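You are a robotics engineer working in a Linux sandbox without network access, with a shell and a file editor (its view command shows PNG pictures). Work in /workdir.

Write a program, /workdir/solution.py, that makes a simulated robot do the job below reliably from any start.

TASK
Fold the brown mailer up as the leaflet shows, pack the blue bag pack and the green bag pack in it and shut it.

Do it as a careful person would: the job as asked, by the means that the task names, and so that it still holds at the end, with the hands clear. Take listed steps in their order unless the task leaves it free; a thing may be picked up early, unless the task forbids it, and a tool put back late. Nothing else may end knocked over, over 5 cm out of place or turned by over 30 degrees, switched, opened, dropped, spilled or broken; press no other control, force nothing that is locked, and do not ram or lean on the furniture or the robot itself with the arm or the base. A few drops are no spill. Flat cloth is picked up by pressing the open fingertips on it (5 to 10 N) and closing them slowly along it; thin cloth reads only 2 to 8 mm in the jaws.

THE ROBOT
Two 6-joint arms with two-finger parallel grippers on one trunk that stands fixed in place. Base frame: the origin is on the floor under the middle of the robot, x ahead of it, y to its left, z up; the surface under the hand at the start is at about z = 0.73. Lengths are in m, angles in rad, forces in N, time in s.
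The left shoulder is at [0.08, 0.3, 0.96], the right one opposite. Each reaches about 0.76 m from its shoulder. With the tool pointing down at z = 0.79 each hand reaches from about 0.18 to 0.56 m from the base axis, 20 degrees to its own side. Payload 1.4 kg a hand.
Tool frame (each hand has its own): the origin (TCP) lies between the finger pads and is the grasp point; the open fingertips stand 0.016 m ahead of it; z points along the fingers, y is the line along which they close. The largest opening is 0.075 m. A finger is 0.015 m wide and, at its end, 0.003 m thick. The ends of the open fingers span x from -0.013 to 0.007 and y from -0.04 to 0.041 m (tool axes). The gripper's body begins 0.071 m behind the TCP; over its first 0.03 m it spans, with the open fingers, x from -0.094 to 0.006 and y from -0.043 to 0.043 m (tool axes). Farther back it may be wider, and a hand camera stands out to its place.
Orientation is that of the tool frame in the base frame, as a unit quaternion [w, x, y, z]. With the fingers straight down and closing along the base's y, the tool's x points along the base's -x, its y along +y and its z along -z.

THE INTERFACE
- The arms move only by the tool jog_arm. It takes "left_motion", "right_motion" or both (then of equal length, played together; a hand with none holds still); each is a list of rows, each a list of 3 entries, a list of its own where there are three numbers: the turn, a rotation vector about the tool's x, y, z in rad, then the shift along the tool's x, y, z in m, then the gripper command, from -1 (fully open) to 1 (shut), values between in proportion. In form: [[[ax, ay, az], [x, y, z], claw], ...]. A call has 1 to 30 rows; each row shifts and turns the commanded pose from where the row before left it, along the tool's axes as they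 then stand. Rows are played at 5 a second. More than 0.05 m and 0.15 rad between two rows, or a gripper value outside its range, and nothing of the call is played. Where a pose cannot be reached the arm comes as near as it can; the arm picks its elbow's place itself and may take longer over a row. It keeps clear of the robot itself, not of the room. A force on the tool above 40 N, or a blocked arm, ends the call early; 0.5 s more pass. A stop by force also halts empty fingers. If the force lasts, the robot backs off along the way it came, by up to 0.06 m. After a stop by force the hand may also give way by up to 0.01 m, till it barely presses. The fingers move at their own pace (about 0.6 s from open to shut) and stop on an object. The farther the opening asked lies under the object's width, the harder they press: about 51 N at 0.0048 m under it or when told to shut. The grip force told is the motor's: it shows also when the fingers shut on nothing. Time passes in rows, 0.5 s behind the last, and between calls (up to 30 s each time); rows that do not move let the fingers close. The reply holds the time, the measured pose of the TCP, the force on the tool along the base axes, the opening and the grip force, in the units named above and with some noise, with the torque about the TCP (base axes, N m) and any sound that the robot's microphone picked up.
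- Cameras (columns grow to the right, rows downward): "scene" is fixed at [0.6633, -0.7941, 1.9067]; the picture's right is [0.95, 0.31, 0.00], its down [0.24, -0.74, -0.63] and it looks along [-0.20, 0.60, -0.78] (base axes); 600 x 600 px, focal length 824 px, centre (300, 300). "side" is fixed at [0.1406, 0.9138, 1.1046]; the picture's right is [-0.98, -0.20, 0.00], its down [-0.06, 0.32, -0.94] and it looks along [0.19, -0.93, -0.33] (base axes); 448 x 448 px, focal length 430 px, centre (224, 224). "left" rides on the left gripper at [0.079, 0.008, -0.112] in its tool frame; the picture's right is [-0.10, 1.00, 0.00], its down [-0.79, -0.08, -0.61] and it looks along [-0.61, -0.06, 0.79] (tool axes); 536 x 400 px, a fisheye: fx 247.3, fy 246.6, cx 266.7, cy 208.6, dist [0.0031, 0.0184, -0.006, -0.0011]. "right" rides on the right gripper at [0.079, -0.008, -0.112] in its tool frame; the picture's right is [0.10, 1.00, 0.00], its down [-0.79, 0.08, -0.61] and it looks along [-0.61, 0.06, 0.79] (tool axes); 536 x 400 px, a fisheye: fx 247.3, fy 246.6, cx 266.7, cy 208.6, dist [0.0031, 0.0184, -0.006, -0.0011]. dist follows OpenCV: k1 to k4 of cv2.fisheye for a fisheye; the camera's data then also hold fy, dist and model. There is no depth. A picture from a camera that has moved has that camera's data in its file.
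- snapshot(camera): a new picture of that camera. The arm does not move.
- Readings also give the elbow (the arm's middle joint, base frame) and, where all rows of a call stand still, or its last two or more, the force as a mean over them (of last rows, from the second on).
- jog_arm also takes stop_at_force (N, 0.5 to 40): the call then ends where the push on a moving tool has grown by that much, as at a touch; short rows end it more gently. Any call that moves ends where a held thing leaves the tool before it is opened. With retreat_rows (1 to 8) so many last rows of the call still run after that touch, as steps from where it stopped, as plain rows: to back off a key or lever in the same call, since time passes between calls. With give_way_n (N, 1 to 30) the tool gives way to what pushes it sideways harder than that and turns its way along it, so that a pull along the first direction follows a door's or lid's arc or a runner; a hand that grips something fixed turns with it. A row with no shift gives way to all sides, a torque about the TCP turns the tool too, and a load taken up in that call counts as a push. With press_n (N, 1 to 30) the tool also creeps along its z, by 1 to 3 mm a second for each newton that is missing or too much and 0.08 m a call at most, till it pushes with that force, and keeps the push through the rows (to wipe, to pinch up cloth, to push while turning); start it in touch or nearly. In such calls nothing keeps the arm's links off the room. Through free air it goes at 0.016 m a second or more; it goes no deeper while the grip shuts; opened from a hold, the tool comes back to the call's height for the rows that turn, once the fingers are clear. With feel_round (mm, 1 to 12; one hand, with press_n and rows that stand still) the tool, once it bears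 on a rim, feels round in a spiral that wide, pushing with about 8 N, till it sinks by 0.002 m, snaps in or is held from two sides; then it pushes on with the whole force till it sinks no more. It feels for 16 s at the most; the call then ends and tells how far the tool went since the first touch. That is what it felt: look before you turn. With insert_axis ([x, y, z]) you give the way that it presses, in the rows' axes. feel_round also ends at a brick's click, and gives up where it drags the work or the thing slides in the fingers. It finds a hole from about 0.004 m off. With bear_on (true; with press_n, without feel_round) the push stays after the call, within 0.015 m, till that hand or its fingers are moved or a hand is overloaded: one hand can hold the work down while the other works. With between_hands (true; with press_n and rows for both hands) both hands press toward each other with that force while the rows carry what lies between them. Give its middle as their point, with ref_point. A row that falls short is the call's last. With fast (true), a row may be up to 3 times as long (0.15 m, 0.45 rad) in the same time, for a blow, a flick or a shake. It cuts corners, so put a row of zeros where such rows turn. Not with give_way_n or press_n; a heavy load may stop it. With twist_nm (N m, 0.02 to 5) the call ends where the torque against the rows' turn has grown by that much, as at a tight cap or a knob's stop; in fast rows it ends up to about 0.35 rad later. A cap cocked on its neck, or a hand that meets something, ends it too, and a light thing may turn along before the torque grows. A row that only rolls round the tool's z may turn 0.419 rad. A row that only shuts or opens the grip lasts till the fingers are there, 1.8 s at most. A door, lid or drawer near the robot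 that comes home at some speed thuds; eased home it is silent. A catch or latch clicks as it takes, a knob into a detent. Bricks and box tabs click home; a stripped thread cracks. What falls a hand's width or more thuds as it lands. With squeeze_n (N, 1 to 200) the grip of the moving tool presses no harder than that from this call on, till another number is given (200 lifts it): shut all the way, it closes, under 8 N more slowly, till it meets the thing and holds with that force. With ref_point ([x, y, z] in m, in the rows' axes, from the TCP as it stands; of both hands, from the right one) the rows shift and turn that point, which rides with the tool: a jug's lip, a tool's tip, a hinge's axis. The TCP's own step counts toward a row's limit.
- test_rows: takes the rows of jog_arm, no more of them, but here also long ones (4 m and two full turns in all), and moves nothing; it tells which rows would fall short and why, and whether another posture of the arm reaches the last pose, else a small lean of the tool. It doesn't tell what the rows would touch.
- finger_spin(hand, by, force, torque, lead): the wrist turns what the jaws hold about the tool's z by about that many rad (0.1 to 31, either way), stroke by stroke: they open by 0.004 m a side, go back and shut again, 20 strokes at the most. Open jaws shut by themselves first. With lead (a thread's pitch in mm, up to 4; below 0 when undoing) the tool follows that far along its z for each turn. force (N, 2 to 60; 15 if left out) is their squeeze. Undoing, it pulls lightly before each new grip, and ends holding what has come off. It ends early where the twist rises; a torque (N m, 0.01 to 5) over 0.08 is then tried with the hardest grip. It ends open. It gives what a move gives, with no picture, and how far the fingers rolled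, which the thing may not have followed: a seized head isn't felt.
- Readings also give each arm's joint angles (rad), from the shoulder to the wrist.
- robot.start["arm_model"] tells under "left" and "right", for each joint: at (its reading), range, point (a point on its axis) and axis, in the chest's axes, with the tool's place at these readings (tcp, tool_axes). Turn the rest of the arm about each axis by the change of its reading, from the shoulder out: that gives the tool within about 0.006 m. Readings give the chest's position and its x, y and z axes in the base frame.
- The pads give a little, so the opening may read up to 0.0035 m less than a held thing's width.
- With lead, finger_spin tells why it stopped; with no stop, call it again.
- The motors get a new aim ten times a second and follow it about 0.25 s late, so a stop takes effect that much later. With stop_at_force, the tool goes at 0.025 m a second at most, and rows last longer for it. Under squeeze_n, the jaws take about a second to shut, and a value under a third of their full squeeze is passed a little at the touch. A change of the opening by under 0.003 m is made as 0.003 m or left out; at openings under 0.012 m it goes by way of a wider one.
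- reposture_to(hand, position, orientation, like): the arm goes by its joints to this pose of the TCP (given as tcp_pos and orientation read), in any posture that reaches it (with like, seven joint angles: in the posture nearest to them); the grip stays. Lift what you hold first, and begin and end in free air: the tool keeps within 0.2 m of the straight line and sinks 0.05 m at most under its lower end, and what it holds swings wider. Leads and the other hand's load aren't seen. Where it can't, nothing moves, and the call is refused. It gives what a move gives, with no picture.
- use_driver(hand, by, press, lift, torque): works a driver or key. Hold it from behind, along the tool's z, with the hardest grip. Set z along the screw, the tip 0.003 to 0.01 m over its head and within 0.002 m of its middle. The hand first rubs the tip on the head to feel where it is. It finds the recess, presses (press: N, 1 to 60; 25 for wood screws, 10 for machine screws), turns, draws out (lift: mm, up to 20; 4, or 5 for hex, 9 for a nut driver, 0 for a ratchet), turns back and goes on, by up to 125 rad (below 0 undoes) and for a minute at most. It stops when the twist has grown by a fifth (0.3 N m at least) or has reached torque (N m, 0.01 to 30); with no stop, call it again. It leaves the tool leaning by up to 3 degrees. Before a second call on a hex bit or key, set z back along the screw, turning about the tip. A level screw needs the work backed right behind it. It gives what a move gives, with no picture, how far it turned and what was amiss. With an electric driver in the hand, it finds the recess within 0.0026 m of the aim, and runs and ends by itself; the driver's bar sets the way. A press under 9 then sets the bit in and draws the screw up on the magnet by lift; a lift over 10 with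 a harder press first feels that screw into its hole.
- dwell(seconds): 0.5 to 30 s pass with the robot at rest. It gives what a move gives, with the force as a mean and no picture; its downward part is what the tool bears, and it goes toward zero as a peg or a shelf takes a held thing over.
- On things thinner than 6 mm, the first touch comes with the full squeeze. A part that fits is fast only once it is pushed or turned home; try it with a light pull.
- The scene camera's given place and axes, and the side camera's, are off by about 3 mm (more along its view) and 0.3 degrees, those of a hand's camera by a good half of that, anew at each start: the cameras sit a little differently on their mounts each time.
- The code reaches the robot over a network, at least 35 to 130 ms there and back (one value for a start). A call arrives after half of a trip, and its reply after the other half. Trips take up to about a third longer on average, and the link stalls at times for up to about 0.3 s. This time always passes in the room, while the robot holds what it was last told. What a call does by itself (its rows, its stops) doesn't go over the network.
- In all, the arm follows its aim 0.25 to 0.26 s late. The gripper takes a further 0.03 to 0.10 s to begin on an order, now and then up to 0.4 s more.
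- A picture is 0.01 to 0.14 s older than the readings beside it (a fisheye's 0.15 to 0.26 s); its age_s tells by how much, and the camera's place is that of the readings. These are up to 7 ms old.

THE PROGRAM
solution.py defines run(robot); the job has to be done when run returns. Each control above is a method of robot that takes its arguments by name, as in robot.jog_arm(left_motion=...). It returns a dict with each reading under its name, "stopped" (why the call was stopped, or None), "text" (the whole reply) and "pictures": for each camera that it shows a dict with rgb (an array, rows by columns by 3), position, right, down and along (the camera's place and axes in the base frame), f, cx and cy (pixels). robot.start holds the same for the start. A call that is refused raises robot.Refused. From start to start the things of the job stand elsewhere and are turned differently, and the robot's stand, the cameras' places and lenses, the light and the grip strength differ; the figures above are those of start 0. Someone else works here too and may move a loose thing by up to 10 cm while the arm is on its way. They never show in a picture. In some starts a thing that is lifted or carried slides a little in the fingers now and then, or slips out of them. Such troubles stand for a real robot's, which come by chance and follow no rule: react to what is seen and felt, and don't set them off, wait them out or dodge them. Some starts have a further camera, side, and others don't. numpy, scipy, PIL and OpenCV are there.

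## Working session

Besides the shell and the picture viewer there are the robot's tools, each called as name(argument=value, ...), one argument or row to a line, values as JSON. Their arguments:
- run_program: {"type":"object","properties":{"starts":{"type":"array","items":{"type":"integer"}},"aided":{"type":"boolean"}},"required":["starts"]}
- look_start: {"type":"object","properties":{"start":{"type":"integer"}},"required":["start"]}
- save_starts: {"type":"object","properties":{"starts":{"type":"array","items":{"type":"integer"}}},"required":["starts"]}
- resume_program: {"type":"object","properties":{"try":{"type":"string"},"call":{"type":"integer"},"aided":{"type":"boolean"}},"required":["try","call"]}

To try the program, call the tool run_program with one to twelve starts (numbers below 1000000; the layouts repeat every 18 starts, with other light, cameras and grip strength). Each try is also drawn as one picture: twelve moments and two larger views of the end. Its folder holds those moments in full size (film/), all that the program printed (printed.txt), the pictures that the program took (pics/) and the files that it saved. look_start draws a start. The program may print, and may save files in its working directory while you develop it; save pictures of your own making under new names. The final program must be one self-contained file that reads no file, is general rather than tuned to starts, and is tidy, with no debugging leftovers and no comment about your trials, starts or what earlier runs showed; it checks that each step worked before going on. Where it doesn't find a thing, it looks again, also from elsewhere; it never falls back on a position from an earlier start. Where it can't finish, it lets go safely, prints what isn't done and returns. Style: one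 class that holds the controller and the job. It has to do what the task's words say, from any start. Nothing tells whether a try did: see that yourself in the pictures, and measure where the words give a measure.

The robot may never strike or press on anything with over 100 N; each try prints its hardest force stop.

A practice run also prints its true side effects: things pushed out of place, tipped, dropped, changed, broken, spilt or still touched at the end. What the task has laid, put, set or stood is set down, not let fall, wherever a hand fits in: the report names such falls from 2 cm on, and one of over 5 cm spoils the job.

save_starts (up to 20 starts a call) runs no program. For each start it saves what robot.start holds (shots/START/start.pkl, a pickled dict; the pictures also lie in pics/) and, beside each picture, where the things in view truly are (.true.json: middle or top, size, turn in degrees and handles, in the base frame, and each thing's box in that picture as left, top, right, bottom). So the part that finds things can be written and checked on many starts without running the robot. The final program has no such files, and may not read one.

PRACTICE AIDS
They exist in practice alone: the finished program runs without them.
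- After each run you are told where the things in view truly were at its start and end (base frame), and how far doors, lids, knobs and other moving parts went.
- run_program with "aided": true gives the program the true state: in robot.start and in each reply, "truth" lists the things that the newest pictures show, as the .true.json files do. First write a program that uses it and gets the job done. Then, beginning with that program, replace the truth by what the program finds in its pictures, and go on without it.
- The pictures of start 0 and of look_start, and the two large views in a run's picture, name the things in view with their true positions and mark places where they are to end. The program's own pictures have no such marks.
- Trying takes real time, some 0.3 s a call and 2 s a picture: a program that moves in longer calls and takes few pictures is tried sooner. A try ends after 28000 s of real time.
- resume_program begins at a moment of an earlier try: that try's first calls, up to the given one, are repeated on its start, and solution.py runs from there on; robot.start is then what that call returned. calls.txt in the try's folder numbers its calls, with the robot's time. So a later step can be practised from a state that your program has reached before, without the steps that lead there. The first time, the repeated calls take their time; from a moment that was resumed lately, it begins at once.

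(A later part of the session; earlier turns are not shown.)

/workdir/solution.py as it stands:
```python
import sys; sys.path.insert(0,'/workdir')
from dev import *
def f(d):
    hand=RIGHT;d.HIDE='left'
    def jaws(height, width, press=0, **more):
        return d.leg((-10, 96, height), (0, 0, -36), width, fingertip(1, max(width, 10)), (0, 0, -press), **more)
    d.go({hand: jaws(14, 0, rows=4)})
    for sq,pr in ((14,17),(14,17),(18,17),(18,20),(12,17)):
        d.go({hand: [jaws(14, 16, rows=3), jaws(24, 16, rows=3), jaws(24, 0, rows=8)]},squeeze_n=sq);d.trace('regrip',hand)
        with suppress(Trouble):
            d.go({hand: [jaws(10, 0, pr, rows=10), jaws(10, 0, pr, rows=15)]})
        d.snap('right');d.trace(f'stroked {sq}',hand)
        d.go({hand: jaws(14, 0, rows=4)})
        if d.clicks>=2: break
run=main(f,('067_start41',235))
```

```bash
cd /workdir && cp whole.py solution.py && wc -l src/*.py && cat whole.py && cat build.py && cat ed.py
```

```text
  215 src/0_head.py
  297 src/1_arm.py
  224 src/2_sight.py
  226 src/3_survey.py
  151 src/5_walls.py
  155 src/6_sides.py
  172 src/7_lid.py
   93 src/9_tail.py
 1533 total
import sys; sys.path.insert(0,'/workdir')
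from dev import *
def f(d):
    d.QUIET=True
    d.work()
run=main(f)
import glob
open('/workdir/job.py','w').write(''.join(open(f).read() for f in sorted(glob.glob('/workdir/src/*.py'))))
def sub(f,a,b,n=1):
    f=f if '/' in f or '.' in f else __import__('glob').glob(f'src/{f}*')[0]
    s=open(f).read();assert s.count(a)==n,(f,a,s.count(a));open(f,'w').write(s.replace(a,b))
```

```bash
cd /workdir && cat src/0_head.py src/1_arm.py
```

```text
"""Fold the brown mailer, pack the two bag packs in it and shut it.

The job is described in millimetres and degrees in the mailer's own frame: the origin lies
on the table under the middle of the base, X points to the lid, Y to the left of it, Z up.
The arms are described in metres and radians in the robot's base frame.
"""
import re
from contextlib import suppress
from types import SimpleNamespace

import cv2
import numpy as np

LEFT, RIGHT = 1, -1
NAME = {LEFT: 'left', RIGHT: 'right'}
DEG = np.pi / 180
TABLE = 0.730
DOWN = np.diag([-1.0, 1.0, -1.0])

# Arm: the six moving joints, their stiffness, and the lag that friction and sag give them.
JOINTS = [0, 1, 3, 4, 5, 6]
STIFFNESS = np.array([80, 80, 80, 10, 10, 10.0])
FRICTION = np.array([0.43, 1.5, 1.0, 0.7, 0.72, 0.85]) * DEG
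SAG = np.array([0, -0.3, 0, 0, 0, 0]) * DEG
MID_POSTURE = np.array([0.5, 0.8, 1.3, 0.7, 1.6, 0])

# Errors of an arm, as expected value and spread: joint offsets (6), shift and tilt of the
# shoulder (3 + 3), shift and tilt of the camera (3 + 3), backlash (6), joint scale (6).
ERROR_MEAN = np.r_[np.array([0, 1.1, 0, 0, 0, 0]) * DEG, -0.003, 0, 0, 0, -DEG, 0, np.zeros(6),
                   np.array([0.2, 0.1, 0.1, 0.2, 0.2, 0.15]) * DEG, 0, 0.005, 0.001, -0.004, -0.004, -0.002]
ERROR_SPREAD = np.r_[np.array([0.6, 0.6, 0.7, 3.5, 1.2, 3]) * DEG, 0.02, 0.008, 0.005, np.array([0.3, 0.3, 0.5]) * DEG,
                     0.0014, 0.0014, 0.0025, [0.25 * DEG] * 3, [0.06 * DEG] * 3, [0.12 * DEG] * 3, [0.003] * 6]


def rot(vector):
    return cv2.Rodrigues(np.array(vector, float))[0]


def rotvec(R):
    v = np.array([R[2, 1] - R[1, 2], R[0, 2] - R[2, 0], R[1, 0] - R[0, 1]]) / 2
    sine, cosine = np.linalg.norm(v), (np.trace(R) - 1) / 2
    if sine < 1e-6:
        return v if cosine > 0 else cv2.Rodrigues(R)[0].ravel()
    return v * np.arctan2(sine, cosine) / sine


def quaternion_matrix(q):
    q = np.array(q, float) / np.linalg.norm(q)
    K = np.cross(np.eye(3), q[1:])
    return np.eye(3) + 2 * q[0] * K + 2 * K @ K


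def matrix_quaternion(R):
    half = rotvec(R) / 2
    angle = np.linalg.norm(half)
    return [float(np.cos(angle)), *(half * np.sinc(angle / np.pi)).tolist()]


def spin(degrees):
    return rot([0, 0, degrees * DEG])


def wrap(degrees):
    return (degrees + 180) % 360 - 180


def attitude(heel, roll=0, pitch=0):
    """A hand that points down, its heel toward the given azimuth, then rolled and pitched."""
    return spin(heel) @ rot([roll * DEG, 0, 0]) @ rot([0, pitch * DEG, 0]) @ DOWN


def fingertip(side=0, width=0):
    """The end of one finger (side +-1) or the point between both, in the tool's frame."""
    return np.array([0.5, side * (width / 2 + 1), 16.0])


def panel_table():
    """name: (parent, point on the crease, axis of the fold, outline when flat)."""
    table = {
        'base': (None, None, None, [(-54, -93), (54, -93), (54, 93), (-54, 93)]),
        'front': ('base', (-54, 0), (0, 1), [(-113, -90), (-54, -90), (-54, 90), (-113, 90)]),
        'back': ('base', (54, 0), (0, -1), [(54, -90), (113, -90), (113, 90), (54, 90)]),
        'lid': ('back', (113, 0), (0, -1), [(113, -82), (217.4, -82), (217.4, 82), (113, 82)]),
        'tuck': ('lid', (217.4, 0), (0, -1), [(217.4, -78), (253, -78), (265, -73), (269.5, -62),
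                                              (269.5, 62), (265, 73), (253, 78), (217.4, 78)])}
    ear = [(57, 90), (111, 90), (110, 116), (95, 140), (60, 140), (57.5, 137)]
    wing = [(113.5, 82), (210.5, 82), (192, 132.5), (158, 132.5), (142, 122), (129, 110), (120, 98)]
    for side in (LEFT, RIGHT):
        for name, parent, crease, outline in (
                ('front ear', 'front', 90, [(-x, y) for x, y in ear[::-1]]),
                ('back ear', 'back', 90, ear),
                ('outer', 'base', 93, [(-55.5, 93), (55.5, 93), (55.5, 152.5), (-55.5, 152.5)]),
                ('top', ('outer', side), 152.5, [(-51.5, 152.5), (51.5, 152.5), (51.5, 159), (-51.5, 159)]),
                ('inner', ('top', side), 159, [(-51.5, 159), (51.5, 159), (49, 217), (-49, 217)]),
                ('wing', 'lid', 82, wing)):
            table[name, side] = (parent, (0, side * crease), (side, 0),
                                 [(x, side * y) for x, y in outline[::side]])
    return table


def rim_points(outline, height=0, inset=0):
    """Points every few mm along an outline, and its direction at each but the corners."""
    points, directions = [], []
    corners = np.c_[outline, np.full(len(outline), height)]
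    for a, b in zip(corners, np.roll(corners, -1, 0)):
        count, along = int(np.linalg.norm(b - a) / 6) + 1, (b - a) / np.linalg.norm(b - a)
        points += [a + (b - a) * i / count + inset * np.cross([0, 0, 1], along) for i in range(count)]
        directions += [along * (i > 0) for i in range(count)]
    return np.array(points), np.array(directions)


def side_folds(side, state):
    return {(part, side): angle for part, angle in zip(('outer', 'top', 'inner'), state)}


def panel_poses(angles):
    """Turn and shift that take each panel from the flat blank to its folded place."""
    poses = {'base': (np.eye(3), np.array([0, 0, 1.5]))}
    for name, (parent, crease, axis, _) in list(PANELS.items())[1:]:
        (R, t), fold, crease = poses[parent], rot(np.r_[axis, 0] * angles[name] * DEG), np.r_[crease, 0]
        poses[name] = R @ fold, R @ (crease - fold @ crease) + t
    return poses


def flat_shape(points, margin=0):
    """Which points (X, Y) lie on the flat blank, grown by a margin."""
    image = np.zeros((700, 700), np.uint8)
    for *_, outline in PANELS.values():
        cv2.fillPoly(image, [np.round(np.add(outline, 350)).astype(np.int32)], 1)
    image = cv2.morphologyEx(image, cv2.MORPH_CLOSE, np.ones((5, 5)))
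    depth = cv2.distanceTransform(image, cv2.DIST_L2, 5) - cv2.distanceTransform(1 - image, cv2.DIST_L2, 5)
    index = np.clip(np.round(points[..., :2] + 350), 0, 699).astype(int)
    return depth[index[..., 1], index[..., 0]] > -margin


def project(view, points):
    """Pixels of points given in mm in the base frame, with z counted from the table."""
    x, y, z = np.moveaxis((points - view.origin) @ view.axes, -1, 0)
    lens = view.lens
    if lens.get('model') == 'fisheye':
        radius = np.hypot(x, y) + 1e-9
        angle = np.minimum(np.arctan2(radius, z), 1.6)
        scale = angle * np.polyval([*lens['dist'][::-1], 1], angle ** 2) / radius
    else:
        scale = 1 / np.maximum(z, 1)
    return np.stack([lens['cx'] + lens['f'] * x * scale, lens['cy'] + lens.get('fy', lens['f']) * y * scale], -1)


def pixel_rays(view, step):
    """The direction, near enough, in which every few pixels look."""
    lens = view.lens
    v, u = np.mgrid[step // 2:view.light.shape[0]:step, step // 2:view.light.shape[1]:step]
    x, y = (u - lens['cx']) / lens['f'], (v - lens['cy']) / lens['f']
    radius = np.hypot(x, y) + 1e-9
    angle = radius if lens.get('model') == 'fisheye' else np.arctan(radius)
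    return np.stack([x / radius * np.sin(angle), y / radius * np.sin(angle), np.cos(angle)], -1) @ view.axes.T


def sample(image, pixels):
    """The image at pixels (rows x columns x 2), NaN outside it."""
    return cv2.remap(image, pixels.astype(np.float32), None, cv2.INTER_LINEAR, borderValue=(np.nan,) * 4)


def silhouette(view, rims):
    """The pixels that the panels with these rims cover."""
    cover = np.zeros(view.light.shape, np.float32)
    ends = np.cumsum([len(points) for faces in RIMS.values() for points, _ in faces])
    for polygon in np.split(project(view, rims), ends[:-1]):
        cv2.fillPoly(cover, [np.clip(polygon * 8, -1e5, 1e5).astype(np.int32)], 1, shift=3)
    return cover


def plan_grid(step, near, far, left, height=0):
    x, y = np.meshgrid(np.arange(near, far, step), np.arange(-left, left + 1, step), indexing='ij')
    return np.stack([x, y, np.full(x.shape, height)], -1).astype(float)


def jacobian(function, x, steps):
    """The value, and its change for one step of each variable."""
    value = function(x)
    return value, np.array([(function(x + step * 0.01) - value) * 100 for step in np.diag(steps)]).T


PANELS = panel_table()
RIMS = {name: [rim_points(panel[3], face) for face in (-1.5, 1.5)] for name, panel in PANELS.items()}
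PACK_TINT = {'blue': np.array([-0.5, 0, 0.5]), 'green': np.array([-1, 2, -1]) / 3}
SEATED = (90, 80, 99)
SIDE_STATES = [SEATED, (0, 0, 0), (15, 2, 2), (30, 5, 5), (50, 10, 8), (51, 35, 30), (51, 43, 55), (52, 45, 70)]
ATTEMPTS = 5
BLANK_MIDDLE = np.array([55.0, 0, 0])
SURVEY_TURNS = [(0, 0, -10), (-65, -30, -10), (75, 30, -10), (75, -30, 0), (30, 0, -40), (-50, 40, -30), (-85, 0, -30)]


class Trouble(Exception):
    """A step did not go as planned."""


class MailerJob:
    def __init__(self, robot):
        self.robot = robot
        self.reading = robot.start
        self.links, self.command, self.width, self.target, self.aim = {}, {}, {}, {}, {}
        self.heading, self.load, self.error, self.sightings = {}, {}, {}, {}
        for hand, name in NAME.items():
            self.links[hand] = self.measure_links(robot.start['arm_model'][name])
            self.error[hand] = ERROR_MEAN.copy()
            self.sightings[hand] = []
            self.width[hand] = 75.0
            self.rest_here(hand)
        self.clicks, self.packs, self.adrift = 0, {}, set()
        self.place, self.held_place = np.zeros(3), np.zeros(3)
        self.angle, self.loose = dict.fromkeys(PANELS, 0.0), ()
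        self.mirror, self.holder, self.attempt = 1, None, 0
        self.depth = self.limit = None

    # ------------------------------------------------------------------ kinematics

    def measure_links(self, model):
        chest = np.array([0, 0, 0.96])
        axes = np.array(model['axis'])[JOINTS]
        links = dict(at=np.array(model['at'])[JOINTS], range=np.array(model['range'])[JOINTS],
                     points=np.array(model['point'])[JOINTS] + chest,
                     axes=axes / np.linalg.norm(axes, axis=1)[:, None],
                     tcp=np.array(model['tcp']) + chest, tool=rot(rotvec(np.array(model['tool_axes']).T)))
        posture = np.array([0, 0.5, 1.5, 1.0, np.pi / 2, 0])
        p, R, points, axes = self.chain(links, posture)
        along = np.linalg.lstsq(np.c_[axes[4], -axes[5]], points[5] - points[4], rcond=None)[0][0]
        wrist = points[4] + axes[4] * along
        plane = np.r_[points[1:4], [wrist]] @ [1, 0, 1j] - points[0, 0]
        links.update(posture=posture, wrist=R.T @ (wrist - p), shoulder=plane[0], bones=np.diff(plane),
                     pitch=np.arctan2(R[0, 2], -R[2, 2]),
                     signs=np.sign([axes[0, 2], *-axes[1:4, 1], axes[4, 0], -axes[5, 2]]))
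        return links

    @staticmethod
    def chain(links, q):
        """The tool's nominal pose, and a point on each joint's axis with its direction."""
        R, t, points, axes = np.eye(3), np.zeros(3), [], []
        for point, axis, turn in zip(links['points'], links['axes'], q - links['at']):
            points.append(R @ point + t)
            axes.append(R @ axis)
            step = rot(axis * turn)
            R, t = R @ step, t + R @ (point - step @ point)
        return R @ links['tcp'] + t, R @ links['tool'], np.array(points), np.array(axes)

    @staticmethod
    def unchain(links, p, R):
        """Joint angles for a nominal pose, elbow up; too far a pose overstretches the elbow."""
        wrist = p + R @ links['wrist']
        out = wrist[:2] - links['points'][0, :2]
        azimuth = np.arctan2(out[1], out[0])
        M = rot([0, 0, -azimuth]) @ R
        roll, pitch = np.arcsin(np.clip(M[1, 2], -1, 1)), np.arctan2(M[0, 2], -M[2, 2])
        twist = attitude(0, roll / DEG).T @ rot([0, pitch, 0]) @ M
        pitch -= links['pitch']
        upper, fore, offset = links['bones']
        span = complex(np.hypot(*out), wrist[2]) - links['shoulder'] - offset * np.exp(1j * pitch)
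        a, b = abs(upper), abs(fore)
        cosine = max((abs(span) ** 2 - a * a - b * b) / (2 * a * b), -1)
        elbow = np.arccos(cosine) if cosine < 1 else -np.sqrt(2 * cosine - 2)
        lift = np.angle(span) + np.arctan2(b * np.sin(elbow), a + b * np.cos(elbow))
        first, second = lift - np.angle(upper), lift - elbow - np.angle(fore)
        turns = [azimuth, first, second - first, pitch - second, roll, np.arctan2(twist[1, 0], twist[0, 0])]
        return links['posture'] + links['signs'] * turns

    def true_pose(self, hand, angles, error=None):
        e = self.error[hand] if error is None else error
        links = self.links[hand]
        p, R = self.chain(links, angles + e[:6] + e[24:] * (angles - MID_POSTURE))[:2]
        tilt, root = rot(e[9:12]), links['points'][0]
        return tilt @ (p - root) + root + e[6:9], tilt @ R

    def angles_for(self, hand, p, R):
        e, links = self.error[hand], self.links[hand]
        tilt, root = rot(e[9:12]), links['points'][0]
        q = self.unchain(links, tilt.T @ (p - root - e[6:9]) + root, tilt.T @ R)
        return (q - e[:6] + e[24:] * MID_POSTURE) / (1 + e[24:])

    def slack(self, hand, angles):
        """How far the nearest joint is from its end stop."""
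        low, high = self.links[hand]['range'].T
        return min((angles - low).min(), (high - angles).min())

    def balls(self, hand, angles, width):
        """Spheres (x, y, z above the table, radius; mm) that cover the hand and the arm."""
        p, R, points, _ = self.chain(self.links[hand], angles)
        finger = np.array([(0, 1, 12, 6), (-5, 2, 3, 11), (-10, 3, -8, 16), (-18, 5, -22, 23),
                           (-45, 7, -35, 21), (-15, 9, -47, 22), (-78, 9, -46, 21)]) + [0, width / 2, 0, 0]
        half = np.vstack([finger, [(-18, 22, -72, 26), (-70, 22, -72, 26)]])
        tool = np.vstack([half, half * [1, -1, 1, 1], [(-44, 0, z, 31) for z in (-110, -145, -180)],
                          [(20, 0, -120, 10), (50, 0, -120, 10), (83, 8 * hand, -119, 18)]])
        wrist = R @ [-44, 0, -167]
        shoulder, elbow, pitch, roll = (points[1:5] - p) * 1000
        motor = (roll - wrist) / np.linalg.norm(roll - wrist)
        limbs = [(wrist + 35 * motor, wrist + 72 * motor, 2, 38), (pitch, wrist + 45 * motor, 2, 40),
                 (elbow, pitch, 7, 38), (shoulder, elbow, 7, 42)]
        balls = np.vstack([np.c_[tool[:, :3] @ R.T, tool[:, 3]]] +
                          [np.c_[np.linspace(a, b, count), [radius] * count] for a, b, count, radius in limbs])
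        p_true, R_true = self.true_pose(hand, angles)
        balls[:, :3] = balls[:, :3] @ R @ R_true.T + (p_true - [0, 0, TABLE]) * 1000
        return balls

    def posture(self, hand, leg):
        return self.angles_for(hand, leg['p'] - leg['R'] @ leg['by'], leg['R'])

    def ease(self, hand, leg):
        """How comfortably the arm reaches a leg's end, clear of its stand: above 0.2 is good."""
        angles = self.posture(hand, leg)
        x, y, z, radius = self.balls(hand, angles, leg['width'] or 0)[:-7].T
        stand = np.linalg.norm(np.clip([x - 166, np.abs(y) - 430, np.abs(z - 90) - 35], 0, None), axis=0) - radius
        return min(self.slack(hand, angles), angles[2] - 0.25, stand.min() / 100)

    def read_joints(self, hand):
        return np.array(self.reading[NAME[hand] + '_joint angles'])[JOINTS]

    def read_pose(self, hand):
        return (np.array(self.reading[NAME[hand] + '_tcp_pos']),
                quaternion_matrix(self.reading[NAME[hand] + '_orientation']))

    def read_width(self, hand):
        return self.reading[NAME[hand] + '_grip_width'] * 1000

    def sensed_pose(self, hand, q=None, lag=None, error=None):
        """Where the tool truly is, from the motors' angles and the way they are pulled."""
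        if q is None:
            q = self.read_joints(hand)
            lag = self.target[hand] - q
        e = self.error[hand] if error is None else error
        return self.true_pose(hand, q - e[18:24] * np.tanh(lag / (0.6 * FRICTION)), e)

    # ---------------------------------------------------------------------- motion

    def rest_here(self, hand):
        """The robot has taken the measured pose as its command."""
        self.command[hand] = self.read_pose(hand)
        self.target[hand] = self.read_joints(hand)
        self.aim[hand] = self.read_joints(hand)
        self.heading[hand] = np.zeros(6)
        self.load[hand] = np.zeros(6)

    def frame(self, place=None, mirror=None):
        """Axes and origin of the mailer's frame; mirrored work has its Y reversed."""
        x, y, turn = self.place if place is None else place
        return spin(turn) * [1, mirror or self.mirror, 1], np.array([x / 1000, y / 1000, TABLE])

    def leg(self, point, turn, width=None, by=fingertip(), push=(0, 0, 0), at=None,
            pace=20, rows=None, place=None, mirror=None):
        """One straight move of the tool point `by` to `point`, pushing with `push` through `at`."""
        axes, origin = self.frame(place, mirror)
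        flip = np.array([1, mirror or self.mirror, 1])
        R = axes @ (attitude(*turn) if len(np.shape(turn)) == 1 else turn) * flip
        by = by * flip / 1000
        p = axes @ point / 1000 + origin
        force = axes @ push
        lever = R @ by + (0 if at is None else axes @ np.subtract(at, point) / 1000)
        return dict(p=p, R=R, width=width, by=by, load=np.r_[force, np.cross(lever, force)],
                    pace=pace / 1000, rows=rows)

    def route(self, hand, legs):
        """Joint angles, opening and load for each row along the legs."""
        angles, width, load = self.aim[hand], self.width[hand], self.load[hand]
        steps = []
        for leg in legs:
            p0, R0 = self.true_pose(hand, angles)
            by, turn = leg['by'], rotvec(R0.T @ leg['R'])
            shift = leg['p'] - p0 - R0 @ by
            width = width if leg['width'] is None else leg['width']
            first, last = angles, self.posture(hand, leg)
            rows = leg['rows'] or int(max(np.linalg.norm(shift) / leg['pace'],
                                          np.abs(last - first).max() / (5 * leg['pace']))) + 1
            for t in np.arange(1, rows + 1) / rows:
                if leg.get('swing'):
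                    angles = first + (last - first) * t
                else:
                    R = R0 @ rot(turn * t)
                    angles = self.angles_for(hand, p0 + R0 @ by + shift * t - R @ by, R)
                steps.append((angles, width, load + (leg['load'] - load) * t))
            load = leg['load']
        return steps

    def go(self, legs, rest=0, **options):
        """Play the legs of one hand or both, and then some rows at rest."""
        routes = {hand: self.route(hand, way if isinstance(way, list) else [way]) for hand, way in legs.items()}
        if any(self.slack(hand, step[0]) < -0.05 for hand in routes for step in routes[hand]):
            self.out_of_reach(routes)
        steps = [{hand: route[min(i, len(route) - 1)] for hand, route in routes.items()}
                 for i in range(max(map(len, routes.values())) + rest)]
        while steps:
            steps = self.play(steps, options)

    def play(self, steps, options):
        """Send as many steps as fit into one call, and return those that are left."""
        rows, step_of_row = {hand: [] for hand in steps[0]}, []
        idle = {hand: (self.aim[hand], self.width[hand], self.load[hand]) for hand in NAME}
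        for index, step in enumerate(steps):
            poses = {hand: self.lead(hand, *step[hand]) for hand in step}
            parts = 1 + int(max(max(np.linalg.norm(p - self.command[hand][0]) / 0.048,
                                    np.linalg.norm(rotvec(self.command[hand][1].T @ R)) / 0.145)
                                for hand, (p, R) in poses.items()))
            if len(step_of_row) + parts > 30:
                break
            step_of_row += [index] * parts
            for left in range(parts, 0, -1):
                for hand, (p, R) in poses.items():
                    p0, R0 = self.command[hand]
                    shift, turn = (p - p0) / left, rotvec(R0.T @ R) / left
                    rows[hand].append([turn.tolist(), (R0.T @ shift).tolist(), 1 - self.width[hand] / 37.5])
                    self.command[hand] = (p0 + shift, R0 @ rot(turn))
        stop = self.send(rows, options)
        if not stop:
            return steps[step_of_row[-1] + 1:]
        brushed = re.search(r'row (\d+) \((\w+) hand\): the held thing left', stop)
        if brushed:
            index = step_of_row[min(int(brushed[1]), len(step_of_row)) - 1]
            rest = [{**idle, **step} for step in steps[index:]]
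            if rest[0][LEFT if brushed[2] == 'left' else RIGHT][1] > 0:
                return rest
        raise Trouble(stop.split(';')[0])

    def out_of_reach(self, routes):
        raise Trouble('a pose is out of reach')

    def lead(self, hand, angles, width, load):
        """The pose to command so that the arm comes to `angles` and bears `load` there."""
        links = self.links[hand]
        self.heading[hand] = np.clip(self.heading[hand] + (angles - self.aim[hand]) / (0.15 * DEG), -1, 1)
        p, _, points, axes = self.chain(links, angles)
        torque = np.cross(axes, p - points) @ load[:3] + axes @ load[3:]
        target = angles + self.heading[hand] * (FRICTION + self.error[hand][18:24]) + SAG + torque / STIFFNESS
        self.target[hand] = np.clip(target, links['range'][:, 0] + 0.01, links['range'][:, 1] - 0.01)
        self.aim[hand], self.width[hand], self.load[hand] = angles, float(width), load
        return self.chain(links, self.target[hand])[:2]

    def send(self, rows, options):
        """Make the call, and tell why it ended early, if it did."""
        self.take(self.robot.jog_arm(**{NAME[hand] + '_motion': rows[hand] for hand in rows}, **options))
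        stop = self.reading['stopped'] or next((key for key in self.reading if 'out of reach' in key), None)
        if stop:
            for hand in NAME:
                self.rest_here(hand)
            self.adrift = set(NAME)
        return stop

    def take(self, reply):
        self.reading = reply
        self.clicks += str(reply.get('heard')).count('click')

    def wait(self, seconds):
        self.take(self.robot.dwell(seconds=seconds))

    def where(self, hand):
        """The fingertips' place in the base frame, in mm with z counted from the table, and the hand's axes."""
        p, R = self.sensed_pose(hand)
        return (p - [0, 0, TABLE]) * 1000 + R @ fingertip(), R

    def shortfall(self, hand, leg):
        """The mm that the hand still lacks to the end of a leg, along the leg's push."""
        (p, R), push = self.sensed_pose(hand), leg['load'][:3]
        return (leg['p'] - p - R @ leg['by']) @ push / np.linalg.norm(push) * 1000

    def insist(self, hand, leg_for, force):
        """Raise a push till the hand gets near the end of its leg, and return that push."""
        for force in force + np.array([0, 1.2, 2.4, 3.6]):
            self.go({hand: leg_for(force)}, rest=1)
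            self.trace(f'insist {force:.1f} {self.shortfall(hand, leg_for(force)):.1f}', hand)
            if self.shortfall(hand, leg_for(force)) < 6:
                break
        return force

    def spot(self, point, turn, width=None, **more):
        """A leg to a place given in the base frame, in mm, with z counted from the table."""
        return self.leg(point, turn, width, place=(0, 0, 0), mirror=1, **more)

    def free(self, point, turn, width=None, **more):
        """Such a leg through free air, made joint by joint."""
        return dict(self.spot(point, turn, width, pace=35, **more), swing=True)

    def aside(self, hand, ahead=310):
        """The leg to where a hand is out of the way and its camera sees the mailer."""
        return self.free((ahead, hand * 380, 180), (0, -hand * 25, 0))

    def park(self, *hands, ahead=310):
        """Move hands aside; one whose command is in doubt after a stop gets a known one there."""
        self.go({hand: self.aside(hand, ahead) for hand in hands}, rest=3)
        for hand in self.adrift.intersection(hands):
            p, R = self.command[hand]
            with suppress(self.robot.Refused):
                self.take(self.robot.reposture_to(hand=NAME[hand], position=p.tolist(), orientation=matrix_quaternion(R),
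                                                  like=self.reading[NAME[hand] + '_joint angles']))
                self.adrift.remove(hand)

    def withdraw(self):
        """Ease off, set down a pack that is held, let go, and draw both hands back and aside."""
        hands, self.holder = sorted(NAME, key=lambda hand: hand == self.holder), None
        for hand in hands:
            tip, R = self.where(hand)
            with suppress(Trouble):
                self.go({hand: self.spot(tip, R, rows=4)})
                if self.width[hand] == 0 and self.read_width(hand) > 40:
                    self.go({hand: self.spot((*tip[:2], 5), R, pace=7)}, stop_at_force=12)
        for hand in hands:
            tip, R = self.where(hand)
            back = tip - 70 * R[:, 2] * (tip[2] < 160 or tip[1] * hand < 200)
            height = max(back[2], 150)
            legs = [self.spot(tip, R, min(self.read_width(hand) + 22, 75), rows=4), self.spot(0.7 * tip + 0.3 * back, R, pace=7),
                    self.spot(back, R, 75, pace=7), self.spot((*back[:2], height), R)]
            if back[1] * hand < 150 and self.angle['back'] > 60:
                legs += [self.spot((275, back[1], height + 20), (-hand * 65, 0, -10)), self.spot((275, hand * 150, 180), (-hand * 40,))]
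            for leg in legs + [self.aside(hand)]:
                with suppress(Trouble):
                    self.go({hand: leg}, squeeze_n=200)
```

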